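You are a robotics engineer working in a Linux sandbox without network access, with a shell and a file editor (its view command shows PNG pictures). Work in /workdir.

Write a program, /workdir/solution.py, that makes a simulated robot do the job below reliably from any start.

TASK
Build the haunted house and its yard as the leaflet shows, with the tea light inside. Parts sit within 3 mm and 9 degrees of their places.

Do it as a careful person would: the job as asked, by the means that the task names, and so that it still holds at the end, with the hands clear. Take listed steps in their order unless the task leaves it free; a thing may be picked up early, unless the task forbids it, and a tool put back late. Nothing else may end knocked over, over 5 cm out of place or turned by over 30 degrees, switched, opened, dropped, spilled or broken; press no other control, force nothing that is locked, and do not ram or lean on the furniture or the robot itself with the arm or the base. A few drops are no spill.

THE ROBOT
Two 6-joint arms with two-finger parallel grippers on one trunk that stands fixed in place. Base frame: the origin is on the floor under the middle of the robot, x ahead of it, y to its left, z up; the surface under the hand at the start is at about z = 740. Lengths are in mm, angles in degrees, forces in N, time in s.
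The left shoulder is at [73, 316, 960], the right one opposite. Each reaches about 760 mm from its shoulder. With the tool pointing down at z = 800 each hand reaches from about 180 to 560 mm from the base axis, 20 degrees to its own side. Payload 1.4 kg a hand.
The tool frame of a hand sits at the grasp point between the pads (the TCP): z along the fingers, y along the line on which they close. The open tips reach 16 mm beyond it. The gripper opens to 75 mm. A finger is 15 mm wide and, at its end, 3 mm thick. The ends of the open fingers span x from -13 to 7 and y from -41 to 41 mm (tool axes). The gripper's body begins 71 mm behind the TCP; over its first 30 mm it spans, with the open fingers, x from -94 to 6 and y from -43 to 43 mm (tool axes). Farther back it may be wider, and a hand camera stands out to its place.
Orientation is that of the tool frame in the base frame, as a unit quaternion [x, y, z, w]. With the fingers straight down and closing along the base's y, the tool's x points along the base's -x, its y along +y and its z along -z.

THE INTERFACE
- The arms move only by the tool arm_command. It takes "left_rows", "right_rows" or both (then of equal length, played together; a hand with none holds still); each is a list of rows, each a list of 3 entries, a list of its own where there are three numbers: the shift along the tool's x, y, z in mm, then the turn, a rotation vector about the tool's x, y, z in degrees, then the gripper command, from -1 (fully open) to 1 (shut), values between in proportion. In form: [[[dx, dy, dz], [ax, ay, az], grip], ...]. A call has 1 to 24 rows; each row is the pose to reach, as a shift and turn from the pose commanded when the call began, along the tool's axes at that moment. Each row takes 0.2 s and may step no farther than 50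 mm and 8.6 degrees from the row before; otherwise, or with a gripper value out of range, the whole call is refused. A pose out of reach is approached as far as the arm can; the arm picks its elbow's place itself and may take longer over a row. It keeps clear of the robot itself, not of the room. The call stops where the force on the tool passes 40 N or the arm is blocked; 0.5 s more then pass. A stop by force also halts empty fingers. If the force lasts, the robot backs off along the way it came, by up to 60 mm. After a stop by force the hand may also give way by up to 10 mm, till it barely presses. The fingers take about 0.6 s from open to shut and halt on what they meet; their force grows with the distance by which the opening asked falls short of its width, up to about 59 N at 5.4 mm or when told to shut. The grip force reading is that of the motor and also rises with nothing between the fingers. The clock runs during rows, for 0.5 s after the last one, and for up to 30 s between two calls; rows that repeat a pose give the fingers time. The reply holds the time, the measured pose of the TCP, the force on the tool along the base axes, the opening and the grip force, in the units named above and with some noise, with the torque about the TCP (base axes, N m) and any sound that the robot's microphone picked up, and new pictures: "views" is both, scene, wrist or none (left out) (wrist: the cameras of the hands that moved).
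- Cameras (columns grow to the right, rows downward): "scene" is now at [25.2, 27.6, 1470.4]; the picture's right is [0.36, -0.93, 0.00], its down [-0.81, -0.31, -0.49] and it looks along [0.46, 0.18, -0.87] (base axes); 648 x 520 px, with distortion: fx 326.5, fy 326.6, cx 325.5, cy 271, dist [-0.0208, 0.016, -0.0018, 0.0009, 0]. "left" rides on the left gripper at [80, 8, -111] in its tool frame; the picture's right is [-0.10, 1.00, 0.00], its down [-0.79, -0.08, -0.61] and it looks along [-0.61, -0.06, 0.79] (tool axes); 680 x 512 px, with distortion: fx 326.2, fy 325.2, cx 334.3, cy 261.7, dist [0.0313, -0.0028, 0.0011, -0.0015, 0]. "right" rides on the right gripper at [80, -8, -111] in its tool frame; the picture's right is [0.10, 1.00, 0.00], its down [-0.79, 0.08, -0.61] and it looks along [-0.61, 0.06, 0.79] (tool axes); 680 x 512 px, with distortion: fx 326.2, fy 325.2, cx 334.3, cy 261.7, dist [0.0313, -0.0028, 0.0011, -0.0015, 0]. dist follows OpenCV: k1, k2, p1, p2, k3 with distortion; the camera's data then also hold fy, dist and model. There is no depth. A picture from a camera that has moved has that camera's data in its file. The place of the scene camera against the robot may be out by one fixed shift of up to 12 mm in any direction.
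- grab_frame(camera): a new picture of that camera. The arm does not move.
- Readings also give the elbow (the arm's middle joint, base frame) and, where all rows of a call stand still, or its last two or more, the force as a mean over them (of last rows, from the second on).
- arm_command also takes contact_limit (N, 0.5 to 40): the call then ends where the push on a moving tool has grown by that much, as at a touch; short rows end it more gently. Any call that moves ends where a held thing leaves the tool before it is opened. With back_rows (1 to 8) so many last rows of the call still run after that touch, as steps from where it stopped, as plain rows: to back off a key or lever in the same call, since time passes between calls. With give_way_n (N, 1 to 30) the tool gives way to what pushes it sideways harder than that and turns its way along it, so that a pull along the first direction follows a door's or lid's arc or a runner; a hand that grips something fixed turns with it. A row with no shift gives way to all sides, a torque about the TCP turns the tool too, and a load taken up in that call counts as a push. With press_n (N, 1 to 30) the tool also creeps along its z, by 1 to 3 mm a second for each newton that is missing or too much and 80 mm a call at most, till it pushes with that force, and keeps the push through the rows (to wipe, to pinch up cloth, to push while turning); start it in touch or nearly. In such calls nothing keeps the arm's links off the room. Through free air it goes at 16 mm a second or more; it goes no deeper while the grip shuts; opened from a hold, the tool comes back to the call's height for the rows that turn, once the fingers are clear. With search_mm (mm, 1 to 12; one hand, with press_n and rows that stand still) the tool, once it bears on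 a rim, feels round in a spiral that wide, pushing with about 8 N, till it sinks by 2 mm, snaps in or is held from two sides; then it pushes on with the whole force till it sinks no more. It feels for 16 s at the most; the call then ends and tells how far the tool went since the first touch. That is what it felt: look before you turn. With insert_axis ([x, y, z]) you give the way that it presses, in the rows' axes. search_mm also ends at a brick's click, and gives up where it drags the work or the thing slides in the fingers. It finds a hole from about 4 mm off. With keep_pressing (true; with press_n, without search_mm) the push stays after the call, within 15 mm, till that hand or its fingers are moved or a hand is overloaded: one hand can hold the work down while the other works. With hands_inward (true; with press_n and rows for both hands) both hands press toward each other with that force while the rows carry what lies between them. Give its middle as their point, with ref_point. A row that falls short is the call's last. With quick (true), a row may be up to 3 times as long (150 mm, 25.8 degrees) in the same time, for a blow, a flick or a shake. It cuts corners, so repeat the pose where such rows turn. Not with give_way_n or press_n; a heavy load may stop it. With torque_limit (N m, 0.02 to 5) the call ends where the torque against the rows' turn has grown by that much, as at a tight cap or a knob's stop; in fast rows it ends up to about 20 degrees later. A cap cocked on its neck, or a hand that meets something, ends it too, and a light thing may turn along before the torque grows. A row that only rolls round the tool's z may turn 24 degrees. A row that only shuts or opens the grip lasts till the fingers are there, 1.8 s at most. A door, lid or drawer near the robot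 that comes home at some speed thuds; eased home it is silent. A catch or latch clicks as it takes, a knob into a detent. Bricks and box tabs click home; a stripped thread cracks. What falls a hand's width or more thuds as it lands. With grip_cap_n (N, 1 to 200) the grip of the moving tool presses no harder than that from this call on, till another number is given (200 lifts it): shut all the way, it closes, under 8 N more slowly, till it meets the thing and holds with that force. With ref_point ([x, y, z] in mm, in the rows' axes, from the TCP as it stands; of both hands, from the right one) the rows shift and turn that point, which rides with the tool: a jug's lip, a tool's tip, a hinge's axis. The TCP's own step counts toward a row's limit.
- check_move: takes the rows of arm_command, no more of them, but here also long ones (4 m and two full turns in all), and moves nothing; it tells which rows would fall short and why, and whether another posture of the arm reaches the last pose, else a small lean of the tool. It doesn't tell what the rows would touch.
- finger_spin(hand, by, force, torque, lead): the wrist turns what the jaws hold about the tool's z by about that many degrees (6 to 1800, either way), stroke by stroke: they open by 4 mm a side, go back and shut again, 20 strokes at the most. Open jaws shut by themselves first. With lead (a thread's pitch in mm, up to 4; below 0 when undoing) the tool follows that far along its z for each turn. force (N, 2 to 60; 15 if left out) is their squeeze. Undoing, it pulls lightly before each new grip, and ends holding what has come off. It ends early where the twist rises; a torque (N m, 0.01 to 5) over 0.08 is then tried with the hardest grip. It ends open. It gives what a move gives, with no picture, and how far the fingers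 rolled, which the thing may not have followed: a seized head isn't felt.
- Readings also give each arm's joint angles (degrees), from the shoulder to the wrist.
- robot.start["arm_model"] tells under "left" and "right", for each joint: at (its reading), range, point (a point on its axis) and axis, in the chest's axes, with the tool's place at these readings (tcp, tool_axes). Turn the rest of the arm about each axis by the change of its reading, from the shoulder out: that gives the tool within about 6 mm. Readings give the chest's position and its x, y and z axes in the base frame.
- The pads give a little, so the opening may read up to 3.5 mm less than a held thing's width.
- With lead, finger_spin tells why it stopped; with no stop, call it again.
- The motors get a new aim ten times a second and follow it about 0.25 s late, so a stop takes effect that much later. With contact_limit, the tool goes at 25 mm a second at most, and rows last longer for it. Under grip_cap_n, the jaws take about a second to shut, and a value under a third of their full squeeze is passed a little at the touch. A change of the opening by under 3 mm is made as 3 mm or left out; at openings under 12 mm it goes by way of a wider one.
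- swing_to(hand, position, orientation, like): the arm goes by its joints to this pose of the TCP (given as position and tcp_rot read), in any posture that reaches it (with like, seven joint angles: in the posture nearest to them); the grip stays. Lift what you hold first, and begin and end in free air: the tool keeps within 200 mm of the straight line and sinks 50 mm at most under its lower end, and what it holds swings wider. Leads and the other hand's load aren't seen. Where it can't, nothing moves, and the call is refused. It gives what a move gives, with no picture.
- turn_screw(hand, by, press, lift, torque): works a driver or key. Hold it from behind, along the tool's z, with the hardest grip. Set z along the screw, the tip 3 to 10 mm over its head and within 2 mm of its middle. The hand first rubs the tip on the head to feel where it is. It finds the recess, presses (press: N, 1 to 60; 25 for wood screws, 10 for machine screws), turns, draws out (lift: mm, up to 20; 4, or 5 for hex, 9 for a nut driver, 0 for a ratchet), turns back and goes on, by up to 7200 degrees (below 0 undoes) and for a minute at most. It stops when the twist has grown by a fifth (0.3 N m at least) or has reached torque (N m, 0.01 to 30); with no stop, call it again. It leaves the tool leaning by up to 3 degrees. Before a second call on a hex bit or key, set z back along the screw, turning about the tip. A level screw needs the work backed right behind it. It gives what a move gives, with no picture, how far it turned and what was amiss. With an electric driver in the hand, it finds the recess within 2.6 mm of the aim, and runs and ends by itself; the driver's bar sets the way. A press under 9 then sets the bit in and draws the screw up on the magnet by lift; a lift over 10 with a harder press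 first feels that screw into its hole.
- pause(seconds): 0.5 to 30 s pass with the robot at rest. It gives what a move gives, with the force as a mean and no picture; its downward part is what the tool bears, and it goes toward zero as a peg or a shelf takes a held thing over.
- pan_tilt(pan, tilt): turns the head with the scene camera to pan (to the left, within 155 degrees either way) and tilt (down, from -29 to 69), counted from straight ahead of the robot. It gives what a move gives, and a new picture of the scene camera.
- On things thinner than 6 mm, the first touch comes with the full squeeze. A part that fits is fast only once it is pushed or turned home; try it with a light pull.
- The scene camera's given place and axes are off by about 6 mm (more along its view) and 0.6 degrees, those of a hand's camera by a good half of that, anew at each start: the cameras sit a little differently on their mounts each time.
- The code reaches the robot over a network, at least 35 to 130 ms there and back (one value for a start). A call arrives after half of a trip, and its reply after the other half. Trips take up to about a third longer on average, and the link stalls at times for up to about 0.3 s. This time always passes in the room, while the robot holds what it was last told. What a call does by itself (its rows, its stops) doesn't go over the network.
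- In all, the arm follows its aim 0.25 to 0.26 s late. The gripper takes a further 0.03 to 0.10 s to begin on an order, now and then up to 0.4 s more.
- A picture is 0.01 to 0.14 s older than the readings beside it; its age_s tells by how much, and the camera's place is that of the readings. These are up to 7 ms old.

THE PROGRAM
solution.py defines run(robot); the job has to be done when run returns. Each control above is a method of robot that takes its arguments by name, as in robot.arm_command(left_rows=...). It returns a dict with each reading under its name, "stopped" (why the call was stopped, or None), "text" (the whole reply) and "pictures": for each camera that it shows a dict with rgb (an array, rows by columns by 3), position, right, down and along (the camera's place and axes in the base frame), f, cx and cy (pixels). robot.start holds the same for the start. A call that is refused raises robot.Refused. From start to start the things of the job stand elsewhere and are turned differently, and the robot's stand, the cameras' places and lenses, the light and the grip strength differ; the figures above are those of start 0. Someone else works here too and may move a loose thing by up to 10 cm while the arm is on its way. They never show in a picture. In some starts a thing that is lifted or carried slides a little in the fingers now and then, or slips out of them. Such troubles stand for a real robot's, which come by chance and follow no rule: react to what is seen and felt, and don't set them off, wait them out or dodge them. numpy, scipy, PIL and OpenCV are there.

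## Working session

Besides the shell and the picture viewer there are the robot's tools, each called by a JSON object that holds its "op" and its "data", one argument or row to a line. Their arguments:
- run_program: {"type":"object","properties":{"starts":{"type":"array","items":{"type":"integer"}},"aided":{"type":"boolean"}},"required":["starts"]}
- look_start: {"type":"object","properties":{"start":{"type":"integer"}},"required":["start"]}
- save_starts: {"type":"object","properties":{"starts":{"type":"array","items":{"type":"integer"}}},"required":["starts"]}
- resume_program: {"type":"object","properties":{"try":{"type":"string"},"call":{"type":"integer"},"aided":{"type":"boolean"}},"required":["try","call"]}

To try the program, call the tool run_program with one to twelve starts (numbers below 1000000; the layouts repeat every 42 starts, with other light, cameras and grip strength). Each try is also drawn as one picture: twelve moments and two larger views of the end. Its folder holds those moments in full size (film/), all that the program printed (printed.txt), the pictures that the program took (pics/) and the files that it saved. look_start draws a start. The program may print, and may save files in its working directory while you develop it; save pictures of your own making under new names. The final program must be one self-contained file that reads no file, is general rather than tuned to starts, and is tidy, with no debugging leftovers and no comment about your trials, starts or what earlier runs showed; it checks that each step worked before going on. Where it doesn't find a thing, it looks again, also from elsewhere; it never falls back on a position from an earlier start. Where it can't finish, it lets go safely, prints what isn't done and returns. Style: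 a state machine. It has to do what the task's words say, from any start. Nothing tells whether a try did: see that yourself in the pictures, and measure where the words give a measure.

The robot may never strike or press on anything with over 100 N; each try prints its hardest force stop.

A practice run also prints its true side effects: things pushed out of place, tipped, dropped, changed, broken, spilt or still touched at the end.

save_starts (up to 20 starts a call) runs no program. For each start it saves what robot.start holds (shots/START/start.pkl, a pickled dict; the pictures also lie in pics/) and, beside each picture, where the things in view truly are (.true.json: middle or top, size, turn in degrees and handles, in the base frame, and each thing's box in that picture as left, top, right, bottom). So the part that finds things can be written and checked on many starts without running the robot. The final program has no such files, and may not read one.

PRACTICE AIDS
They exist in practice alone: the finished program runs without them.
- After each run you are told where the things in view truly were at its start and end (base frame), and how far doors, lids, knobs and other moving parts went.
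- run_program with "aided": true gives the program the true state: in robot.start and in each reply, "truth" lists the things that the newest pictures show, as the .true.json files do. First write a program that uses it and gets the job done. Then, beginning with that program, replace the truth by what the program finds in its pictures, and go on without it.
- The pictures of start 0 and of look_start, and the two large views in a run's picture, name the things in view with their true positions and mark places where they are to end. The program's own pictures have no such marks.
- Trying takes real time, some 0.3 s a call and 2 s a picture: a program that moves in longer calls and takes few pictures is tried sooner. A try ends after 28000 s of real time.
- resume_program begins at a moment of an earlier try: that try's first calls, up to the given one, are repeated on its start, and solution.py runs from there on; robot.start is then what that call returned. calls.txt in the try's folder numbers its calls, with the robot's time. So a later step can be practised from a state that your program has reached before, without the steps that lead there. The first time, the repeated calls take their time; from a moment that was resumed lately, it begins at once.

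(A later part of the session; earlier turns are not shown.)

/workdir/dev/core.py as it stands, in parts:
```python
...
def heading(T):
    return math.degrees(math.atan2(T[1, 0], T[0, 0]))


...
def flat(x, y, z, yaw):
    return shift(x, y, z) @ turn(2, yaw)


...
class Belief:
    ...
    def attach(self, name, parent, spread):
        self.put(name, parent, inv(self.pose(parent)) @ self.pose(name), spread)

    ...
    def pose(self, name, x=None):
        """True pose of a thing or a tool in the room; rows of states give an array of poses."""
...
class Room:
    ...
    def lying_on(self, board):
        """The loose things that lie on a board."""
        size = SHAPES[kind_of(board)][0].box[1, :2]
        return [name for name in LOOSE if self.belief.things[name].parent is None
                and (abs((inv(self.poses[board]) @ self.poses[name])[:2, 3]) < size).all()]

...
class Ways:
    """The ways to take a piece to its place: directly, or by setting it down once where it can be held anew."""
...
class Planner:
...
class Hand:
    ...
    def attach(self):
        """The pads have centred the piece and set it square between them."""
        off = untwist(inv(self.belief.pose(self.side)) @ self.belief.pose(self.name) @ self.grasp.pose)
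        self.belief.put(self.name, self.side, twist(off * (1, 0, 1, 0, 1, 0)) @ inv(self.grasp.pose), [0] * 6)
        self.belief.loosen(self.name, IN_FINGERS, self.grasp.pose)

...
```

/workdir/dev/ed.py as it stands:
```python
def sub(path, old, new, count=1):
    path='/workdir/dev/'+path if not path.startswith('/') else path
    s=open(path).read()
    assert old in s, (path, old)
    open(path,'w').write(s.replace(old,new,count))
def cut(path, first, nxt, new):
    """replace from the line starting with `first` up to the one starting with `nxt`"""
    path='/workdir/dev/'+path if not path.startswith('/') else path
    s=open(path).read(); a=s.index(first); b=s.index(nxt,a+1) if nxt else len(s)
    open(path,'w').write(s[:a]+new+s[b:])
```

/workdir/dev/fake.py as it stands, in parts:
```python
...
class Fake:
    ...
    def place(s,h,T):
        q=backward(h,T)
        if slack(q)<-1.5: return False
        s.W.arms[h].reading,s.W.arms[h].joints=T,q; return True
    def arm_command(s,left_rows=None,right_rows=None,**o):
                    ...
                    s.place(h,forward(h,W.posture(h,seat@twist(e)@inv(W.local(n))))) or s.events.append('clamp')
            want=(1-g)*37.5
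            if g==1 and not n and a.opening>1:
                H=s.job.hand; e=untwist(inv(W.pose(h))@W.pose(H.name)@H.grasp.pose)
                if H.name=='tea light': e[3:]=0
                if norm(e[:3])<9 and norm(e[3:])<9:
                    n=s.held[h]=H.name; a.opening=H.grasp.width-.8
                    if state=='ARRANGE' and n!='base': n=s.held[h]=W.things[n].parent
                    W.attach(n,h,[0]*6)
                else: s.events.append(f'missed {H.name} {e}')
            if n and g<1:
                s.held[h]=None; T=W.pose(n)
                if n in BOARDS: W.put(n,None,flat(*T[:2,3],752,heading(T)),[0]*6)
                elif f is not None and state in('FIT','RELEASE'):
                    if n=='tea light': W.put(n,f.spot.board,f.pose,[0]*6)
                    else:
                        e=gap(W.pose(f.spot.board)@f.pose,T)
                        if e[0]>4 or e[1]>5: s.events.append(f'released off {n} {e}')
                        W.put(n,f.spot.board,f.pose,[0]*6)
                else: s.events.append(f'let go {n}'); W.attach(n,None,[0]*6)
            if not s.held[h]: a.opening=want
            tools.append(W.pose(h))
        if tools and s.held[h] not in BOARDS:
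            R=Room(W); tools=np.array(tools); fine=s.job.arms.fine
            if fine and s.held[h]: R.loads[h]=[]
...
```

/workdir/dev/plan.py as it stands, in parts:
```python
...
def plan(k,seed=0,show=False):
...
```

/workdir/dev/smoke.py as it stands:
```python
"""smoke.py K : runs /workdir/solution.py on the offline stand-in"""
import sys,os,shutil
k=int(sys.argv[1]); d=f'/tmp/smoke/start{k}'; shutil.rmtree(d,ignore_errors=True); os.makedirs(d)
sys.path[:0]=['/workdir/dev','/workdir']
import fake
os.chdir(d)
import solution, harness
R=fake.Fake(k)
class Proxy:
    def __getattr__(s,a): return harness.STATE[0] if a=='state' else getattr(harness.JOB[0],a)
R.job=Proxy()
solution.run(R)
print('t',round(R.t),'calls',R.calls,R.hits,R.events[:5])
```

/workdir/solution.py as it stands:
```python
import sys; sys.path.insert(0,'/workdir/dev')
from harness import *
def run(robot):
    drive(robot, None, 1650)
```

```bash
cd /workdir/dev; python3 - <<'E'
from ed import *
sub('fake.py','''                    W.attach(n,h,[0]*6)
''','''                    if n in BOARDS:
                        for m in Room(W).lying_on(n): W.attach(m,n,[0]*6)
                    W.attach(n,h,[0]*6)
''')
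sub('fake.py','''                if n in BOARDS: W.put(n,None,flat(*T[:2,3],752,heading(T)),[0]*6)
''','''                if n in BOARDS:
                    W.put(n,None,flat(*T[:2,3],752,heading(T)),[0]*6)
                    for m in LOOSE:
                        if W.things[m].parent==n and s.job.spots[m].joint=='flat': W.attach(m,None,[0]*6)
''')
E
(timeout 550 python3 smoke.py 25 > /tmp/s3.txt 2>&1 &  timeout 550 python3 smoke.py 14 > /tmp/s14.txt 2>&1; wait); tail -n 12 /tmp/s3.txt /tmp/s14.txt; grep -h "hop.*stop" /tmp/smoke/start14/log.txt /tmp/smoke/start25/log.txt; rm -rf src_bak_030; cp -r src src_bak_030
```

```text
==> /tmp/s3.txt <==
779 The haunted house and its yard are built.
t 779 calls 497 {'ARRANGE tea light l fine base': -5.4, 'FIT tea light r fine base': -1.0, 'RELEASE tea light r fine base': -6.0} []

==> /tmp/s14.txt <==
842 The haunted house and its yard are built.
t 842 calls 534 {'ARRANGE tea light l fine right wall': -2.0, 'ARRANGE tea light l fine base': -5.9, 'FIT tea light r fine base': -0.5, 'RELEASE tea light r fine base': -5.7, 'PICK left gravestone r fine ghost': -0.5} []
  93.8 #53   hop left roof board right grasp 10 cost 7.0 to stop right rack [-75.0 -62.0]
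 359.6 #229   hop left roof board right grasp 27 cost 8.2 to stop base [55.0 -62.0]
 503.3 #324   hop forked tree left grasp 14 cost 5.2 to stop base [-70.0 -96.0]
  53.4 #26   hop right roof board right grasp 11 cost 7.2 to stop right rack [-75.0 -62.0]
 616.3 #401   hop ghost right grasp 14 cost 5.0 to stop base [-70.0 -96.0]
```

{"op": "run_program", "data": {
  "starts": [392,347,367,372,336,343,352,356,363,373,374,377]
}}

```text
start 392: the program ran to its end; ended at 1118 s after 682 calls; force stops 0; side effects: none; picture: runs/030_start392/film.png
truly, at the start (base frame, mm): yard base middle [586.0, -40.0, 746.0], turned -89.0 degrees; side wall middle [485.0, 299.0, 783.0], turned -88.0 degrees; side wall middle [489.0, 163.0, 783.0], turned -88.0 degrees; window gable middle [649.0, 168.0, 805.0], turned -88.0 degrees; door gable middle [645.0, 304.0, 805.0], turned -88.0 degrees; chimney ridge middle [420.0, 284.0, 775.0], turned -88.0 degrees; bat cutout middle [424.0, 149.0, 765.0], turned -88.0 degrees; forked tree middle [560.0, 294.0, 800.0], turned -88.0 degrees; tall tree middle [564.0, 174.0, 805.0], turned -88.0 degrees; gravestone cutout middle [547.0, -211.0, 768.0], turned -91.0 degrees; gravestone cutout middle [545.0, -346.0, 768.0], turned -91.0 degrees; ghost cutout middle [546.0, -281.0, 777.0], turned -91.0 degrees; yard pumpkin middle [544.0, -414.0, 770.0], turned -91.0 degrees; picket fence middle [616.0, -257.0, 767.0], turned -91.0 degrees; roof board middle [405.0, -195.0, 763.0], turned 154.0 degrees; roof board middle [394.0, -340.0, 763.0], turned 80.0 degrees
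truly, at the end (base frame, mm): yard base middle [442.0, -36.0, 746.0], turned -88.0 degrees; side wall middle [481.0, 43.0, 783.0], turned 2.0 degrees; side wall middle [484.0, -41.0, 783.0], turned 2.0 degrees; window gable middle [525.0, 2.0, 806.0], turned -88.0 degrees; door gable middle [441.0, -1.0, 806.0], turned -88.0 degrees; chimney ridge middle [473.0, 0.0, 875.0], turned 2.0 degrees; bat cutout middle [421.0, -1.0, 880.0], turned -88.0 degrees; forked tree middle [499.0, -108.0, 800.0], turned -88.0 degrees; tall tree middle [499.0, -108.0, 813.0], turned 2.0 degrees; gravestone cutout middle [425.0, -84.0, 768.0], turned -88.0 degrees; gravestone cutout middle [427.0, -128.0, 768.0], turned -88.0 degrees; ghost cutout middle [387.0, 48.0, 777.0], turned -88.0 degrees; yard pumpkin middle [384.0, -60.0, 770.0], turned -88.0 degrees; picket fence middle [344.0, 31.0, 768.0], turned -88.0 degrees; picket fence middle [348.0, -109.0, 768.0], turned -88.0 degrees; roof board middle [482.0, 41.0, 848.0], turned 92.0 degrees
1118 The haunted house and its yard are built.

start 347: the program ran to its end; ended at 1118 s after 666 calls; force stops 0; side effects: none; picture: runs/030_start347/film.png
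truly, at the start (base frame, mm): yard base middle [500.0, 45.0, 746.0], turned 10.0 degrees; side wall middle [430.0, 403.0, 783.0], turned -90.0 degrees; side wall middle [430.0, 267.0, 783.0], turned -90.0 degrees; window gable middle [590.0, 267.0, 805.0], turned -90.0 degrees; door gable middle [590.0, 403.0, 805.0], turned -90.0 degrees; chimney ridge middle [365.0, 390.0, 775.0], turned -90.0 degrees; bat cutout middle [365.0, 255.0, 765.0], turned -90.0 degrees; forked tree middle [505.0, 395.0, 800.0], turned -90.0 degrees; tall tree middle [505.0, 275.0, 805.0], turned -90.0 degrees; gravestone cutout middle [500.0, -127.0, 768.0], turned -90.0 degrees; gravestone cutout middle [499.0, -262.0, 768.0], turned -90.0 degrees; ghost cutout middle [499.0, -197.0, 777.0], turned -90.0 degrees; yard pumpkin middle [498.0, -330.0, 770.0], turned -90.0 degrees; picket fence middle [569.0, -172.0, 767.0], turned -90.0 degrees; picket fence middle [568.0, -292.0, 767.0], turned -90.0 degrees; roof board middle [396.0, -122.0, 763.0], turned 61.0 degrees
truly, at the end (base frame, mm): yard base middle [387.0, 47.0, 746.0], turned 19.0 degrees; side wall middle [301.0, 62.0, 783.0], turned 109.0 degrees; side wall middle [380.0, 89.0, 783.0], turned 109.0 degrees; window gable middle [327.0, 115.0, 806.0], turned 19.0 degrees; door gable middle [354.0, 36.0, 806.0], turned 19.0 degrees; chimney ridge middle [344.0, 67.0, 875.0], turned 109.0 degrees; bat cutout middle [361.0, 17.0, 880.0], turned 19.0 degrees; forked tree middle [440.0, 123.0, 800.0], turned 19.0 degrees; tall tree middle [440.0, 123.0, 813.0], turned 109.0 degrees; gravestone cutout middle [438.0, 45.0, 768.0], turned 19.0 degrees; gravestone cutout middle [480.0, 59.0, 768.0], turned 19.0 degrees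; ghost cutout middle [323.0, -29.0, 777.0], turned 19.0 degrees; yard pumpkin middle [427.0, -1.0, 770.0], turned 19.0 degrees; picket fence middle [352.0, -66.0, 768.0], turned 19.0 degrees; picket fence middle [484.0, -22.0, 768.0], turned 19.0 degrees; roof board middle [379.0, 88.0, 848.0], turned 19.0 degrees
1118 The haunted house and its yard are built.

start 367: the program ran to its end; ended at 1079 s after 696 calls; force stops 0; side effects: none; picture: runs/030_start367/film.png
truly, at the start (base frame, mm): yard base middle [539.0, -42.0, 746.0], turned 4.0 degrees; side wall middle [404.0, 310.0, 783.0], turned -88.0 degrees; side wall middle [410.0, 174.0, 783.0], turned -88.0 degrees; window gable middle [569.0, 181.0, 805.0], turned -88.0 degrees; door gable middle [564.0, 317.0, 805.0], turned -88.0 degrees; chimney ridge middle [339.0, 293.0, 775.0], turned -88.0 degrees; bat cutout middle [345.0, 159.0, 765.0], turned -88.0 degrees; forked tree middle [479.0, 305.0, 800.0], turned -88.0 degrees; tall tree middle [484.0, 185.0, 805.0], turned -88.0 degrees; gravestone cutout middle [515.0, -210.0, 768.0], turned -90.0 degrees; gravestone cutout middle [515.0, -345.0, 768.0], turned -90.0 degrees; ghost cutout middle [515.0, -280.0, 777.0], turned -90.0 degrees; yard pumpkin middle [515.0, -413.0, 770.0], turned -90.0 degrees; picket fence middle [585.0, -255.0, 767.0], turned -90.0 degrees; picket fence middle [585.0, -375.0, 767.0], turned -90.0 degrees; roof board middle [421.0, -200.0, 763.0], turned -50.0 degrees
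truly, at the end (base frame, mm): yard base middle [366.0, -23.0, 746.0], turned 3.0 degrees; side wall middle [287.0, 14.0, 783.0], turned 93.0 degrees; side wall middle [371.0, 19.0, 783.0], turned 93.0 degrees; window gable middle [326.0, 58.0, 806.0], turned 3.0 degrees; door gable middle [331.0, -25.0, 806.0], turned 3.0 degrees; chimney ridge middle [329.0, 7.0, 875.0], turned 94.0 degrees; bat cutout middle [333.0, -45.0, 880.0], turned 3.0 degrees; forked tree middle [437.0, 36.0, 800.0], turned 3.0 degrees; tall tree middle [437.0, 36.0, 813.0], turned 93.0 degrees; gravestone cutout middle [415.0, -38.0, 768.0], turned 4.0 degrees; gravestone cutout middle [459.0, -36.0, 768.0], turned 4.0 degrees; ghost cutout middle [284.0, -80.0, 777.0], turned -177.0 degrees; yard pumpkin middle [392.0, -80.0, 770.0], turned 3.0 degrees; picket fence middle [302.0, -123.0, 768.0], turned 3.0 degrees; picket fence middle [442.0, -115.0, 768.0], turned 3.0 degrees; roof board middle [369.0, 18.0, 848.0], turned 3.0 degrees
488 fit: the left roof board does not go in
1079 The haunted house and its yard are built.

start 372: the program ran to its end; ended at 1103 s after 696 calls; force stops 0; side effects: none; picture: runs/030_start372/film.png
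truly, at the start (base frame, mm): yard base middle [500.0, 109.0, 746.0], turned -89.0 degrees; side wall middle [385.0, 454.0, 783.0], turned -93.0 degrees; side wall middle [379.0, 318.0, 783.0], turned -93.0 degrees; window gable middle [539.0, 311.0, 805.0], turned -93.0 degrees; door gable middle [545.0, 447.0, 805.0], turned -93.0 degrees; chimney ridge middle [320.0, 444.0, 775.0], turned -93.0 degrees; bat cutout middle [314.0, 309.0, 765.0], turned -93.0 degrees; forked tree middle [460.0, 443.0, 800.0], turned -93.0 degrees; tall tree middle [454.0, 323.0, 805.0], turned -93.0 degrees; gravestone cutout middle [472.0, -55.0, 768.0], turned -92.0 degrees; gravestone cutout middle [467.0, -190.0, 768.0], turned -92.0 degrees; ghost cutout middle [470.0, -125.0, 777.0], turned -92.0 degrees; yard pumpkin middle [464.0, -257.0, 770.0], turned -92.0 degrees; picket fence middle [540.0, -102.0, 767.0], turned -92.0 degrees; picket fence middle [536.0, -222.0, 767.0], turned -92.0 degrees; roof board middle [318.0, -35.0, 763.0], turned 157.0 degrees
truly, at the end (base frame, mm): yard base middle [384.0, 110.0, 746.0], turned -88.0 degrees; side wall middle [423.0, 189.0, 783.0], turned 2.0 degrees; side wall middle [426.0, 105.0, 783.0], turned 2.0 degrees; window gable middle [467.0, 148.0, 806.0], turned -88.0 degrees; door gable middle [383.0, 145.0, 806.0], turned -88.0 degrees; chimney ridge middle [415.0, 147.0, 875.0], turned 2.0 degrees; bat cutout middle [363.0, 145.0, 880.0], turned -88.0 degrees; forked tree middle [441.0, 38.0, 800.0], turned -88.0 degrees; tall tree middle [441.0, 38.0, 813.0], turned 2.0 degrees; gravestone cutout middle [367.0, 62.0, 768.0], turned -88.0 degrees; gravestone cutout middle [369.0, 18.0, 768.0], turned -88.0 degrees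; ghost cutout middle [329.0, 193.0, 777.0], turned -88.0 degrees; yard pumpkin middle [326.0, 86.0, 770.0], turned -88.0 degrees; picket fence middle [285.0, 177.0, 768.0], turned -88.0 degrees; picket fence middle [290.0, 37.0, 768.0], turned -88.0 degrees; roof board middle [426.0, 107.0, 848.0], turned -88.0 degrees
1103 The haunted house and its yard are built.

start 336: the program ran to its end; ended at 1047 s after 652 calls; force stops 0; side effects: none; picture: runs/030_start336/film.png
truly, at the start (base frame, mm): yard base middle [504.0, 149.0, 746.0], turned -89.0 degrees; side wall middle [386.0, 512.0, 783.0], turned -90.0 degrees; side wall middle [385.0, 376.0, 783.0], turned -90.0 degrees; window gable middle [545.0, 375.0, 805.0], turned -90.0 degrees; door gable middle [546.0, 511.0, 805.0], turned -90.0 degrees; chimney ridge middle [321.0, 499.0, 775.0], turned -90.0 degrees; bat cutout middle [320.0, 365.0, 765.0], turned -90.0 degrees; forked tree middle [461.0, 503.0, 800.0], turned -90.0 degrees; tall tree middle [460.0, 383.0, 805.0], turned -90.0 degrees; gravestone cutout middle [465.0, -10.0, 768.0], turned -90.0 degrees; gravestone cutout middle [465.0, -145.0, 768.0], turned -90.0 degrees; ghost cutout middle [465.0, -80.0, 777.0], turned -90.0 degrees; yard pumpkin middle [465.0, -213.0, 770.0], turned -90.0 degrees; picket fence middle [535.0, -55.0, 767.0], turned -90.0 degrees; picket fence middle [535.0, -175.0, 767.0], turned -90.0 degrees; roof board middle [310.0, -11.0, 763.0], turned 175.0 degrees
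truly, at the end (base frame, mm): yard base middle [416.0, 166.0, 746.0], turned -89.0 degrees; side wall middle [457.0, 244.0, 783.0], turned -179.0 degrees; side wall middle [459.0, 160.0, 783.0], turned 1.0 degrees; window gable middle [500.0, 203.0, 806.0], turned 91.0 degrees; door gable middle [416.0, 201.0, 806.0], turned 91.0 degrees; chimney ridge middle [448.0, 202.0, 875.0], turned 1.0 degrees; bat cutout middle [396.0, 201.0, 880.0], turned -89.0 degrees; forked tree middle [473.0, 93.0, 800.0], turned 91.0 degrees; tall tree middle [473.0, 93.0, 813.0], turned 1.0 degrees; gravestone cutout middle [399.0, 118.0, 768.0], turned -89.0 degrees; gravestone cutout middle [400.0, 74.0, 768.0], turned -89.0 degrees; ghost cutout middle [363.0, 250.0, 777.0], turned 91.0 degrees; yard pumpkin middle [359.0, 143.0, 770.0], turned -89.0 degrees; picket fence middle [319.0, 234.0, 768.0], turned -89.0 degrees; picket fence middle [322.0, 94.0, 768.0], turned -89.0 degrees; roof board middle [459.0, 162.0, 848.0], turned -89.0 degrees
362 pick: the ridge has moved
1047 The haunted house and its yard are built.

start 343: the program ran to its end; ended at 908 s after 559 calls; force stops 0; side effects: none; picture: runs/030_start343/film.png
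truly, at the start (base frame, mm): yard base middle [406.0, -34.0, 746.0], turned -88.0 degrees; side wall middle [333.0, 312.0, 783.0], turned -89.0 degrees; side wall middle [336.0, 176.0, 783.0], turned -89.0 degrees; window gable middle [496.0, 180.0, 805.0], turned -89.0 degrees; door gable middle [493.0, 316.0, 805.0], turned -89.0 degrees; chimney ridge middle [268.0, 297.0, 775.0], turned -89.0 degrees; bat cutout middle [271.0, 162.0, 765.0], turned -89.0 degrees; forked tree middle [408.0, 306.0, 800.0], turned -89.0 degrees; tall tree middle [411.0, 186.0, 805.0], turned -89.0 degrees; gravestone cutout middle [403.0, -204.0, 768.0], turned -88.0 degrees; gravestone cutout middle [409.0, -339.0, 768.0], turned -88.0 degrees; ghost cutout middle [406.0, -274.0, 777.0], turned -88.0 degrees; yard pumpkin middle [412.0, -407.0, 770.0], turned -88.0 degrees; picket fence middle [475.0, -246.0, 767.0], turned -88.0 degrees; picket fence middle [480.0, -366.0, 767.0], turned -88.0 degrees; roof board middle [294.0, -205.0, 763.0], turned -162.0 degrees
truly, at the end (base frame, mm): yard base middle [405.0, -34.0, 746.0], turned -88.0 degrees; side wall middle [444.0, 45.0, 783.0], turned 3.0 degrees; side wall middle [448.0, -39.0, 783.0], turned 3.0 degrees; window gable middle [488.0, 5.0, 806.0], turned -87.0 degrees; door gable middle [404.0, 1.0, 806.0], turned -87.0 degrees; chimney ridge middle [437.0, 3.0, 875.0], turned 3.0 degrees; bat cutout middle [384.0, 0.0, 880.0], turned -87.0 degrees; forked tree middle [463.0, -106.0, 800.0], turned -87.0 degrees; tall tree middle [463.0, -106.0, 813.0], turned 3.0 degrees; gravestone cutout middle [390.0, -83.0, 768.0], turned -88.0 degrees; gravestone cutout middle [391.0, -127.0, 768.0], turned -88.0 degrees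; ghost cutout middle [350.0, 49.0, 777.0], turned -88.0 degrees; yard pumpkin middle [349.0, -58.0, 770.0], turned -88.0 degrees; picket fence middle [307.0, 32.0, 768.0], turned -88.0 degrees; picket fence middle [313.0, -108.0, 768.0], turned -87.0 degrees; roof board middle [447.0, -37.0, 848.0], turned -87.0 degrees
908 The haunted house and its yard are built.

start 352: the program ran to its end; ended at 1019 s after 651 calls; force stops 0; side effects: none; picture: runs/030_start352/film.png
truly, at the start (base frame, mm): yard base middle [496.0, 60.0, 746.0], turned -85.0 degrees; side wall middle [388.0, 416.0, 783.0], turned -92.0 degrees; side wall middle [383.0, 280.0, 783.0], turned -92.0 degrees; window gable middle [543.0, 274.0, 805.0], turned -92.0 degrees; door gable middle [548.0, 410.0, 805.0], turned -92.0 degrees; chimney ridge middle [323.0, 405.0, 775.0], turned -92.0 degrees; bat cutout middle [318.0, 271.0, 765.0], turned -92.0 degrees; forked tree middle [463.0, 405.0, 800.0], turned -92.0 degrees; tall tree middle [458.0, 285.0, 805.0], turned -92.0 degrees; gravestone cutout middle [466.0, -113.0, 768.0], turned -90.0 degrees; gravestone cutout middle [467.0, -248.0, 768.0], turned -90.0 degrees; ghost cutout middle [467.0, -183.0, 777.0], turned -90.0 degrees; yard pumpkin middle [468.0, -316.0, 770.0], turned -90.0 degrees; picket fence middle [537.0, -158.0, 767.0], turned -90.0 degrees; picket fence middle [537.0, -278.0, 767.0], turned -90.0 degrees; roof board middle [334.0, -94.0, 763.0], turned -114.0 degrees
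truly, at the end (base frame, mm): yard base middle [495.0, 61.0, 746.0], turned -84.0 degrees; side wall middle [529.0, 142.0, 783.0], turned -174.0 degrees; side wall middle [537.0, 58.0, 783.0], turned 6.0 degrees; window gable middle [575.0, 104.0, 806.0], turned -84.0 degrees; door gable middle [491.0, 96.0, 806.0], turned -84.0 degrees; chimney ridge middle [524.0, 99.0, 875.0], turned 5.0 degrees; bat cutout middle [471.0, 94.0, 880.0], turned -82.0 degrees; forked tree middle [557.0, -7.0, 800.0], turned -84.0 degrees; tall tree middle [557.0, -7.0, 813.0], turned 6.0 degrees; gravestone cutout middle [481.0, 12.0, 768.0], turned -84.0 degrees; gravestone cutout middle [486.0, -32.0, 768.0], turned -84.0 degrees; ghost cutout middle [434.0, 141.0, 777.0], turned -84.0 degrees; yard pumpkin middle [439.0, 34.0, 770.0], turned -85.0 degrees; picket fence middle [392.0, 121.0, 768.0], turned -84.0 degrees; picket fence middle [406.0, -18.0, 768.0], turned -84.0 degrees; roof board middle [536.0, 60.0, 848.0], turned -84.0 degrees
1019 The haunted house and its yard are built.

start 356: the program ran to its end; ended at 991 s after 657 calls; force stops 0; side effects: none; picture: runs/030_start356/film.png
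truly, at the start (base frame, mm): yard base middle [498.0, 3.0, 746.0], turned -88.0 degrees; side wall middle [363.0, 340.0, 783.0], turned -89.0 degrees; side wall middle [366.0, 204.0, 783.0], turned -89.0 degrees; window gable middle [526.0, 208.0, 805.0], turned -89.0 degrees; door gable middle [522.0, 344.0, 805.0], turned -89.0 degrees; chimney ridge middle [298.0, 325.0, 775.0], turned -89.0 degrees; bat cutout middle [301.0, 191.0, 765.0], turned -89.0 degrees; forked tree middle [438.0, 334.0, 800.0], turned -89.0 degrees; tall tree middle [440.0, 214.0, 805.0], turned -89.0 degrees; gravestone cutout middle [462.0, -159.0, 768.0], turned -90.0 degrees; gravestone cutout middle [461.0, -294.0, 768.0], turned -90.0 degrees; ghost cutout middle [462.0, -229.0, 777.0], turned -90.0 degrees; yard pumpkin middle [461.0, -362.0, 770.0], turned -90.0 degrees; picket fence middle [532.0, -204.0, 767.0], turned -90.0 degrees; picket fence middle [531.0, -324.0, 767.0], turned -90.0 degrees; roof board middle [300.0, -143.0, 763.0], turned -13.0 degrees
truly, at the end (base frame, mm): yard base middle [497.0, 1.0, 746.0], turned -88.0 degrees; side wall middle [536.0, 80.0, 783.0], turned 2.0 degrees; side wall middle [539.0, -4.0, 783.0], turned 2.0 degrees; window gable middle [579.0, 39.0, 806.0], turned -88.0 degrees; door gable middle [495.0, 36.0, 806.0], turned -88.0 degrees; chimney ridge middle [528.0, 37.0, 875.0], turned 2.0 degrees; bat cutout middle [476.0, 35.0, 880.0], turned -88.0 degrees; forked tree middle [554.0, -70.0, 800.0], turned -88.0 degrees; tall tree middle [554.0, -70.0, 813.0], turned 2.0 degrees; gravestone cutout middle [480.0, -47.0, 768.0], turned -88.0 degrees; gravestone cutout middle [482.0, -91.0, 768.0], turned -88.0 degrees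; ghost cutout middle [442.0, 85.0, 777.0], turned -88.0 degrees; yard pumpkin middle [439.0, -23.0, 770.0], turned -88.0 degrees; picket fence middle [398.0, 68.0, 768.0], turned -88.0 degrees; picket fence middle [403.0, -72.0, 768.0], turned -88.0 degrees; roof board middle [538.0, -3.0, 848.0], turned -88.0 degrees
991 The haunted house and its yard are built.

start 363: the program ran to its end; ended at 995 s after 640 calls; force stops 0; side effects: none; picture: runs/030_start363/film.png
truly, at the start (base frame, mm): yard base middle [394.0, 65.0, 746.0], turned -90.0 degrees; side wall middle [280.0, 403.0, 783.0], turned -90.0 degrees; side wall middle [280.0, 267.0, 783.0], turned -90.0 degrees; window gable middle [440.0, 267.0, 805.0], turned -90.0 degrees; door gable middle [440.0, 403.0, 805.0], turned -90.0 degrees; chimney ridge middle [215.0, 389.0, 775.0], turned -90.0 degrees; bat cutout middle [215.0, 255.0, 765.0], turned -90.0 degrees; forked tree middle [355.0, 395.0, 800.0], turned -90.0 degrees; tall tree middle [355.0, 275.0, 805.0], turned -90.0 degrees; gravestone cutout middle [357.0, -104.0, 768.0], turned -85.0 degrees; gravestone cutout middle [368.0, -238.0, 768.0], turned -85.0 degrees; ghost cutout middle [362.0, -174.0, 777.0], turned -85.0 degrees; yard pumpkin middle [373.0, -306.0, 770.0], turned -85.0 degrees; picket fence middle [430.0, -143.0, 767.0], turned -85.0 degrees; picket fence middle [440.0, -262.0, 767.0], turned -85.0 degrees; roof board middle [247.0, -98.0, 763.0], turned -33.0 degrees
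truly, at the end (base frame, mm): yard base middle [393.0, 65.0, 746.0], turned -90.0 degrees; side wall middle [435.0, 142.0, 783.0], turned 180.0 degrees; side wall middle [435.0, 58.0, 783.0], turned 0.0 degrees; window gable middle [477.0, 100.0, 806.0], turned -90.0 degrees; door gable middle [393.0, 101.0, 806.0], turned -90.0 degrees; chimney ridge middle [425.0, 101.0, 875.0], turned 0.0 degrees; bat cutout middle [373.0, 101.0, 880.0], turned -90.0 degrees; forked tree middle [448.0, -8.0, 800.0], turned -90.0 degrees; tall tree middle [448.0, -8.0, 813.0], turned 0.0 degrees; gravestone cutout middle [375.0, 17.0, 768.0], turned -90.0 degrees; gravestone cutout middle [375.0, -27.0, 768.0], turned -90.0 degrees; ghost cutout middle [341.0, 151.0, 777.0], turned -90.0 degrees; yard pumpkin middle [335.0, 44.0, 770.0], turned -90.0 degrees; picket fence middle [297.0, 135.0, 768.0], turned -90.0 degrees; picket fence middle [297.0, -5.0, 768.0], turned -90.0 degrees; roof board middle [435.0, 141.0, 848.0], turned 90.0 degrees
995 The haunted house and its yard are built.

start 373: the program ran to its end; ended at 962 s after 598 calls; force stops 0; side effects: none; picture: runs/030_start373/film.png
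truly, at the start (base frame, mm): yard base middle [491.0, 167.0, 746.0], turned -87.0 degrees; side wall middle [388.0, 502.0, 783.0], turned -89.0 degrees; side wall middle [390.0, 366.0, 783.0], turned -89.0 degrees; window gable middle [550.0, 369.0, 805.0], turned -89.0 degrees; door gable middle [548.0, 505.0, 805.0], turned -89.0 degrees; chimney ridge middle [323.0, 488.0, 775.0], turned -89.0 degrees; bat cutout middle [325.0, 353.0, 765.0], turned -89.0 degrees; forked tree middle [463.0, 495.0, 800.0], turned -89.0 degrees; tall tree middle [465.0, 375.0, 805.0], turned -89.0 degrees; gravestone cutout middle [462.0, -17.0, 768.0], turned -93.0 degrees; gravestone cutout middle [455.0, -152.0, 768.0], turned -93.0 degrees; ghost cutout middle [459.0, -87.0, 777.0], turned -93.0 degrees; yard pumpkin middle [452.0, -220.0, 770.0], turned -93.0 degrees; picket fence middle [530.0, -66.0, 767.0], turned -93.0 degrees; picket fence middle [524.0, -186.0, 767.0], turned -93.0 degrees; roof board middle [330.0, -21.0, 763.0], turned 79.0 degrees
truly, at the end (base frame, mm): yard base middle [440.0, 169.0, 746.0], turned -96.0 degrees; side wall middle [489.0, 242.0, 783.0], turned -6.0 degrees; side wall middle [481.0, 158.0, 783.0], turned -6.0 degrees; window gable middle [527.0, 196.0, 806.0], turned -96.0 degrees; door gable middle [443.0, 204.0, 806.0], turned -96.0 degrees; chimney ridge middle [476.0, 201.0, 875.0], turned -6.0 degrees; bat cutout middle [423.0, 206.0, 880.0], turned -96.0 degrees; forked tree middle [487.0, 90.0, 800.0], turned -96.0 degrees; tall tree middle [487.0, 90.0, 813.0], turned -5.0 degrees; gravestone cutout middle [417.0, 124.0, 768.0], turned -96.0 degrees; gravestone cutout middle [413.0, 80.0, 768.0], turned -96.0 degrees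; ghost cutout middle [396.0, 259.0, 777.0], turned -96.0 degrees; yard pumpkin middle [380.0, 153.0, 770.0], turned -96.0 degrees; picket fence middle [351.0, 249.0, 768.0], turned -96.0 degrees; picket fence middle [337.0, 110.0, 768.0], turned -96.0 degrees; roof board middle [481.0, 160.0, 848.0], turned -96.0 degrees
962 The haunted house and its yard are built.

start 374: the program ran to its end; ended at 963 s after 583 calls; force stops 0; side effects: none; picture: runs/030_start374/film.png
truly, at the start (base frame, mm): yard base middle [508.0, -2.0, 746.0], turned -89.0 degrees; side wall middle [370.0, 368.0, 783.0], turned -89.0 degrees; side wall middle [373.0, 232.0, 783.0], turned -89.0 degrees; window gable middle [533.0, 236.0, 805.0], turned -89.0 degrees; door gable middle [530.0, 372.0, 805.0], turned -89.0 degrees; chimney ridge middle [305.0, 352.0, 775.0], turned -89.0 degrees; bat cutout middle [309.0, 218.0, 765.0], turned -89.0 degrees; forked tree middle [445.0, 361.0, 800.0], turned -89.0 degrees; tall tree middle [448.0, 242.0, 805.0], turned -89.0 degrees; gravestone cutout middle [465.0, -160.0, 768.0], turned -90.0 degrees; gravestone cutout middle [465.0, -295.0, 768.0], turned -90.0 degrees; ghost cutout middle [465.0, -230.0, 777.0], turned -90.0 degrees; yard pumpkin middle [465.0, -363.0, 770.0], turned -90.0 degrees; picket fence middle [535.0, -205.0, 767.0], turned -90.0 degrees; picket fence middle [535.0, -325.0, 767.0], turned -90.0 degrees; roof board middle [365.0, -190.0, 763.0], turned -90.0 degrees
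truly, at the end (base frame, mm): yard base middle [390.0, 21.0, 746.0], turned -70.0 degrees; side wall middle [402.0, 108.0, 783.0], turned 20.0 degrees; side wall middle [431.0, 30.0, 783.0], turned 20.0 degrees; window gable middle [456.0, 84.0, 806.0], turned -70.0 degrees; door gable middle [377.0, 54.0, 806.0], turned -70.0 degrees; chimney ridge middle [408.0, 66.0, 875.0], turned 20.0 degrees; bat cutout middle [358.0, 48.0, 880.0], turned -70.0 degrees; forked tree middle [467.0, -29.0, 800.0], turned -70.0 degrees; tall tree middle [467.0, -29.0, 813.0], turned 20.0 degrees; gravestone cutout middle [390.0, -30.0, 768.0], turned -69.0 degrees; gravestone cutout middle [405.0, -71.0, 768.0], turned -70.0 degrees; ghost cutout middle [311.0, 83.0, 777.0], turned -69.0 degrees; yard pumpkin middle [343.0, -19.0, 770.0], turned -70.0 degrees; picket fence middle [275.0, 53.0, 768.0], turned -69.0 degrees; picket fence middle [324.0, -78.0, 768.0], turned -70.0 degrees; roof board middle [402.0, 107.0, 848.0], turned 110.0 degrees
963 The haunted house and its yard are built.

start 377: the program ran to its end; ended at 974 s after 620 calls; force stops 0; side effects: none; picture: runs/030_start377/film.png
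truly, at the start (base frame, mm): yard base middle [525.0, 110.0, 746.0], turned -90.0 degrees; side wall middle [422.0, 451.0, 783.0], turned -91.0 degrees; side wall middle [420.0, 315.0, 783.0], turned -91.0 degrees; window gable middle [580.0, 312.0, 805.0], turned -91.0 degrees; door gable middle [582.0, 448.0, 805.0], turned -91.0 degrees; chimney ridge middle [357.0, 439.0, 775.0], turned -91.0 degrees; bat cutout middle [354.0, 304.0, 765.0], turned -91.0 degrees; forked tree middle [497.0, 442.0, 800.0], turned -91.0 degrees; tall tree middle [495.0, 322.0, 805.0], turned -91.0 degrees; gravestone cutout middle [500.0, -69.0, 768.0], turned -92.0 degrees; gravestone cutout middle [496.0, -204.0, 768.0], turned -92.0 degrees; ghost cutout middle [498.0, -139.0, 777.0], turned -92.0 degrees; yard pumpkin middle [494.0, -272.0, 770.0], turned -92.0 degrees; picket fence middle [569.0, -116.0, 767.0], turned -92.0 degrees; picket fence middle [565.0, -236.0, 767.0], turned -92.0 degrees; roof board middle [411.0, -72.0, 763.0], turned 11.0 degrees
truly, at the end (base frame, mm): yard base middle [404.0, 113.0, 746.0], turned -81.0 degrees; side wall middle [433.0, 196.0, 783.0], turned 9.0 degrees; side wall middle [446.0, 113.0, 783.0], turned 9.0 degrees; window gable middle [481.0, 161.0, 806.0], turned -81.0 degrees; door gable middle [398.0, 148.0, 806.0], turned 99.0 degrees; chimney ridge middle [430.0, 153.0, 875.0], turned 9.0 degrees; bat cutout middle [379.0, 145.0, 880.0], turned -81.0 degrees; forked tree middle [470.0, 49.0, 800.0], turned -81.0 degrees; tall tree middle [470.0, 49.0, 813.0], turned 9.0 degrees; gravestone cutout middle [393.0, 63.0, 768.0], turned -81.0 degrees; gravestone cutout middle [400.0, 19.0, 768.0], turned -81.0 degrees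; ghost cutout middle [339.0, 189.0, 777.0], turned -80.0 degrees; yard pumpkin middle [350.0, 82.0, 770.0], turned -81.0 degrees; picket fence middle [298.0, 167.0, 768.0], turned -81.0 degrees; picket fence middle [320.0, 29.0, 768.0], turned -81.0 degrees; roof board middle [446.0, 114.0, 848.0], turned -81.0 degrees
974 The haunted house and its yard are built.
```

```bash
cd /workdir/dev; cat ins.py | head -30; python3 ins.py '030_*' | cut -c1-200 | head -60; for d in ../runs/030_*; do echo "$(basename $d) strayed-flags $(grep -c "strayed \['" $d/log.txt)/$(grep -c strayed $d/log.txt) sounds $(grep -c SOUND $d/log.txt) $(tail -1 $d/log.txt | cut -c1-80)"; done
```

```text
import glob,re,sys
from collections import defaultdict
S=defaultdict(list)
for f in sorted(glob.glob('/workdir/runs/'+sys.argv[1]+'/log.txt')):
    st=f.split('start')[-1].split('/')[0]; cur=None
    for l in open(f):
        m=re.search(r'INSERT (.*) (left|right) (\w+) manner (\S+) (OK|FAIL) (\d+)s',l)
        if m:
            key=(m[1],m[3]); 
            if S[key] and S[key][-1][0]==st and S[key][-1][1][-1]=='x': S[key][-1][1]+='o' if m[5]=='OK' else 'x'
            else: S[key].append([st,'o' if m[5]=='OK' else 'x'])
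for k,v in S.items():
    print(f'{k[0]:17s}{k[1]:7s}', f'first {sum(x[1]=="o" for x in v)}/{len(v)}',' '.join(f'{a}:{len(b)}{b[-1]}' for a,b in v if b!='o'))
tea light        recess  first 12/12 
left wall        slot    first 12/12 
right wall       slot    first 12/12 
window gable     lap     first 12/12 
door gable       lap     first 12/12 
ridge            lap     first 12/12 
left roof board  pegs    first 11/12 367:4o
right roof board pegs    first 12/12 
bat              lap     first 12/12 
forked tree      slot    first 18/18 
tall tree        lap     first 12/12 
left gravestone  slot    first 13/13 
right gravestone slot    first 13/13 
pumpkin          slot    first 13/17 336:2o 356:2o 363:2o 367:3o
ghost            slot    first 16/16 
left fence       slot    first 12/12 
right fence      slot    first 12/12 
left roof board  flat    first 6/6 
right roof board flat    first 3/3 
tea light        flat    first 1/1 
window gable     slot    first 1/1 
030_start336 strayed-flags 0/9 sounds 0 1046.6 #652 end rss 210 cpu 196.136669446
030_start343 strayed-flags 0/8 sounds 0  907.7 #559 end rss 205 cpu 167.619597385
030_start347 strayed-flags 0/9 sounds 0 1117.8 #666 end rss 211 cpu 249.985969575
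030_start352 strayed-flags 0/9 sounds 0 1019.3 #651 end rss 206 cpu 175.052362873
030_start356 strayed-flags 0/9 sounds 0  991.2 #657 end rss 205 cpu 179.428940912
030_start363 strayed-flags 0/9 sounds 0  995.0 #640 end rss 216 cpu 192.453636373
030_start367 strayed-flags 0/10 sounds 0 1078.9 #696 end rss 210 cpu 276.845150731
030_start372 strayed-flags 0/10 sounds 0 1103.1 #696 end rss 211 cpu 197.579258205
030_start373 strayed-flags 0/8 sounds 0  962.2 #598 end rss 209 cpu 179.614583056
030_start374 strayed-flags 0/8 sounds 0  963.0 #583 end rss 210 cpu 188.741054825
030_start377 strayed-flags 0/8 sounds 0  973.7 #620 end rss 211 cpu 173.502429147
030_start392 strayed-flags 1/11 sounds 0 1117.5 #682 end rss 211 cpu 273.07593733
```

View /workdir/runs/030_start336/film/11_1047s.png

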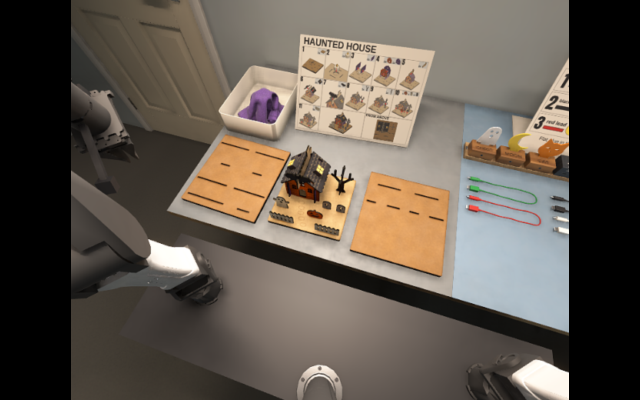

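```bash
cd /workdir/dev; sed -n 95,175p src/20_models.py | cut -c1-200; sed -n 30,53p src/28_kit.py
```

```text
        return [np.concatenate(x) for x in zip(*found)]


def ray_in_box(points, eye, box):
    """The stretch of each way from a point (0) to the eye (1) that lies in a box."""
    way = eye - points
    way = np.where(abs(way) < 1e-9, 1e-9, way)
    a, b = (box[0] - points) / way, (box[1] - points) / way
    return np.maximum(np.minimum(a, b).max(-1), 0), np.minimum(np.maximum(a, b).min(-1), 1)


def mirrored(half):
    """A closed outline from its right half, listed from the bottom up."""
    return list(half) + [(-x, z) for x, z in reversed(half) if x > 1e-6]


def arc(x, y, rx, ry, first, last, count):
    return [(x + rx * math.cos(a), y + ry * math.sin(a)) for a in np.radians(np.linspace(first, last, count))]


def circle(x, y, r, count=24):
    return arc(x, y, r, r, 0, 360 - 360 / count, count)


def oblong(x, y, width, depth):
    return [(x + i * width / 2, y + j * depth / 2) for i, j in ((-1, -1), (1, -1), (1, 1), (-1, 1))]


def tab(half):
    return [(half - 1.5, 0), (half, 1.5), (half, TAB)]


def slit(x, mouth, end):
    """A cross-lap slit with a flared mouth, from left to right."""
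    flare = mouth + math.copysign(2.3, end - mouth)
    return [(x - 3.6, mouth), (x - 2.3, flare), (x - 2.3, end), (x + 2.3, end), (x + 2.3, flare), (x + 3.6, mouth)]


def plate(outline, face="painted", holes=()):
    """An upright plate: x along it, y across it, z up from its foot."""
    return [Prism(outline, -THICK / 2, THICK / 2, face, holes, turn(0, 90))]


def gable(half_tab, holes):
    return plate(mirrored(tab(half_tab) + slit(42, TAB, 42.7) + [
        (54, TAB), (54, 77.7), (35.8, 93.9), (39.2, 97.7), (39, 99.8), (29.7, 108.1), (27.6, 108.2),
        (24.2, 104.2), (3.4, 122.7), (2.3, 120.7), (2.3, 110.7)]), holes=holes)


SHAPES = {
    "wall": plate(mirrored(tab(19) + [(54, TAB), (54, 77.7)] + slit(42, 77.7, 42.4)[::-1])),
    "door gable": gable(23, [[(-10.7, 13.5), (10.7, 13.5)] + arc(0, 44.5, 10.7, 10.7, 0, 180, 7)]),
    "window gable": gable(15, [circle(0, 85.7, 9.2, 14)]),
    "ridge": plate([(-63.5, 0)] + slit(-52, 0, 10.8) + slit(32, 0, 10.8) + [(63.5, 0), (63.5, 39)]
                   + slit(52, 39, 27.2)[::-1]
                   + [p for x in (30.8, 16.5, 2.2, -12.1) for p in ((x + 4.3, 39), (x, 44.5), (x - 4.3, 39))]
                   + [(-26, 39), (-26, 56.6), (-23, 56.6), (-23, 63), (-47, 63), (-47, 56.6), (-44, 56.6),
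                      (-44, 39), (-63.5, 39)]),
    "bat": plate(mirrored(slit(0, 0, 11.8)[3:] + [
        (8.3, 0), (11, 11.4), (19.4, 9.2), (23.4, 16), (31.8, 15), (36.8, 24.4), (28.2, 36.6), (16.4, 37.8),
        (9.2, 31.4), (7.2, 42), (3, 35.8)]), "dark"),
    "forked tree": plate(mirrored(tab(10) + [
        (15.5, TAB), (9.4, 20.5), (9.4, 57.5), (24, 77), (32, 83), (34.3, 86.5), (32, 89.5), (25, 87), (25, 109),
        (21, 111), (17.5, 109), (17, 80), (6.5, 65.5), (3.8, 65), (2.3, 62), (2.3, 37.5)]), "dark"),
    "tall tree": plate(mirrored(slit(0, 0, 30.5)[3:] + [
        (16.5, 0), (9.5, 16), (9.5, 68), (20, 79.5), (30, 81), (32, 84.5), (29.5, 87.5), (19, 85.5), (8.6, 76),
        (6.4, 91), (19.3, 106.5), (18, 110.5), (14.7, 110.3), (5.6, 100), (3.6, 122)]), "dark"),
    "fence": plate(mirrored(tab(27.2) + [(36.5, TAB)] + [
        p for x in (32, 19.2, 6.4) for p in ((x + 4.5, 39), (x + 4.5, 40.7), (x, 46.7), (x - 4.5, 40.7), (x - 4.5, 39))])),
    "ghost": plate(mirrored(tab(12) + [(18.5, TAB), (16.2, 35), (25, 42), (26, 45.5), (23, 48.5), (14.7, 45.3)]
                            + arc(0, 51.5, 14.5, 14.5, 0, 90, 6))),
    "pumpkin": plate(mirrored(tab(15.7) + arc(7, 25, 18, 19, -55, 90, 9) + [(3.3, 43.6), (3.3, 52)])),
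    "gravestone": plate(mirrored(tab(7.5) + [(13.5, TAB)] + arc(0, 34.2, 13.5, 13.5, 0, 90, 6))),
}

HOUSE = (-35.0, 42.0)
BASE_SLOTS = [(-35, 84, 30.6, SLOT), (-35, 0, 46.6, SLOT), (-77, 42, SLOT, 38.6), (7, 42, SLOT, 38.6),
              (74, 55, 20.6, SLOT), (48, -18, 15.6, SLOT), (92, -18, 15.6, SLOT), (22, -58, 32, SLOT),
              (70, -96, 55, SLOT), (-70, -96, 55, SLOT), (-85, -52, 24.6, SLOT)]
SHAPES["base"] = [Prism(oblong(0, 0, 228, 220), -BOARD, 0, "light",
                        [oblong(*s) for s in BASE_SLOTS] + [circle(*HOUSE, 20.3)], step=6)]
BOARDS, LYING = ("base",) + RACKS, Spot(None, np.eye(4), "flat", 0)
ROOFS = ("left roof board", "right roof board")
LOOSE, TOP_HEAVY = ROOFS + ("tea light",), ("forked tree", "tall tree", "bat")
ON_SLOPE = turn(1, ROOF_SLOPE) @ shift(x=40.3)
LEAFLET = {  # in the order of its steps
    "tea light": Spot("base", flat(*HOUSE, -RECESS_DEPTH, 0), "recess", RECESS_DEPTH),
    "left wall": Spot("base", flat(-77, 42, -TAB, 90)),
    "right wall": Spot("base", flat(7, 42, -TAB, 90)),
    "window gable": Spot("base", flat(-35, 84, -TAB, 0), "lap", 70, WALLS),
    "door gable": Spot("base", flat(-35, 0, -TAB, 0), "lap", 70, WALLS),
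    "ridge": Spot("base", flat(-35, 32, 92.2, -90), "lap", 22.8, GABLES),
    "left roof board": Spot("base", flat(*HOUSE, 118.7, 180) @ ON_SLOPE, "pegs", 7.0, GABLES),
    "right roof board": Spot("base", flat(*HOUSE, 118.7, 0) @ ON_SLOPE, "pegs", 7.0, GABLES),
    "bat": Spot("base", flat(-35, -20, 107.6, 0), "lap", 23.6, ("ridge",)),
    "forked tree": Spot("base", flat(74, 55, -TAB, 0)),
    "tall tree": Spot("base", flat(74, 55, 0, 90), "lap", 57.3, ("forked tree",)),
    "left gravestone": Spot("base", flat(48, -18, -TAB, 0)),
    "right gravestone": Spot("base", flat(92, -18, -TAB, 0)),
    "pumpkin": Spot("base", flat(22, -58, -TAB, 0)),
    "ghost": Spot("base", flat(-85, -52, -TAB, 0)),
    "left fence": Spot("base", flat(-70, -96, -TAB, 0)),
    "right fence": Spot("base", flat(70, -96, -TAB, 0)),
}
```

```bash
cd /workdir/dev; cat > flips.py <<'E'
import plan, sys
from fake import *
FLIP=float(sys.argv[1])
def to_goal(self,starts): return [(s,e,FLIP*(e.pose[:3,0]@e.spot.place[:3,0]<0)) for s in starts for e in self.goal]
Ways.to_goal=to_goal
_nh=Planner.next_hop; rec=[]
def nh(self,name,tried,aside=False):
    h=_nh(self,name,tried,aside); rec.append(h); return h
Planner.next_hop=nh
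for k in sys.argv[2:]:
    rec.clear(); plan.plan(int(k))
    fl=[h.start.name for h in rec if h.end.spot is LEAFLET[h.start.name] and h.start.name!='tea light' and h.end.pose[:3,0]@h.end.spot.place[:3,0]<0]
    print(f'{int(k):2d} FLIPS',fl,'hops',len(rec),'cost',round(sum(h.cost for h in rec if h.end.spot is LEAFLET[h.start.name])-FLIP*len(fl),1),flush=True)
E
(timeout 570 python3 flips.py 0.5 $(seq 0 41) > /tmp/f0.txt 2>&1 & timeout 570 python3 flips.py 4 $(seq 0 41) > /tmp/f1.txt 2>&1; wait); paste <(grep FLIPS /tmp/f0.txt) <(grep FLIPS /tmp/f1.txt) | tr -d "'" | cut -c1-220
```

```text
 0 FLIPS [left wall, forked tree] hops 19 cost 18.3	 0 FLIPS [] hops 19 cost 22.0
 1 FLIPS [left wall] hops 19 cost 26.6	 1 FLIPS [] hops 19 cost 25.5
 2 FLIPS [ghost] hops 19 cost 17.8	 2 FLIPS [] hops 19 cost 19.0
 3 FLIPS [] hops 21 cost 25.3	 3 FLIPS [] hops 21 cost 25.3
 4 FLIPS [left wall] hops 19 cost 16.7	 4 FLIPS [] hops 19 cost 17.5
 5 FLIPS [left wall, left gravestone] hops 22 cost 31.2	 5 FLIPS [] hops 22 cost 31.8
 6 FLIPS [] hops 19 cost 15.6	 6 FLIPS [] hops 19 cost 15.6
 7 FLIPS [] hops 20 cost 14.3	 7 FLIPS [] hops 20 cost 14.3
 8 FLIPS [door gable] hops 22 cost 19.0	 8 FLIPS [] hops 22 cost 20.4
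 9 FLIPS [] hops 22 cost 21.0	 9 FLIPS [] hops 22 cost 21.0
10 FLIPS [] hops 19 cost 23.8	10 FLIPS [] hops 18 cost 23.7
11 FLIPS [] hops 20 cost 32.8	11 FLIPS [] hops 20 cost 32.8
12 FLIPS [] hops 19 cost 16.5	12 FLIPS [] hops 19 cost 16.5
13 FLIPS [bat, ghost] hops 19 cost 13.6	13 FLIPS [] hops 19 cost 14.8
14 FLIPS [] hops 20 cost 26.0	14 FLIPS [] hops 20 cost 26.0
15 FLIPS [] hops 19 cost 21.8	15 FLIPS [] hops 19 cost 21.8
16 FLIPS [door gable] hops 20 cost 33.1	16 FLIPS [] hops 20 cost 33.9
17 FLIPS [left wall] hops 19 cost 19.6	17 FLIPS [left wall] hops 19 cost 19.6
18 FLIPS [] hops 20 cost 30.4	18 FLIPS [] hops 20 cost 30.4
19 FLIPS [left wall] hops 19 cost 24.4	19 FLIPS [] hops 19 cost 26.8
20 FLIPS [] hops 20 cost 24.1	20 FLIPS [] hops 20 cost 24.1
21 FLIPS [left wall, forked tree, tall tree] hops 18 cost 23.6	21 FLIPS [left wall, forked tree] hops 18 cost 24.6
	22 FLIPS [left wall] hops 20 cost 31.7
	23 FLIPS [left gravestone, right gravestone] hops 18 cost 32.4
```

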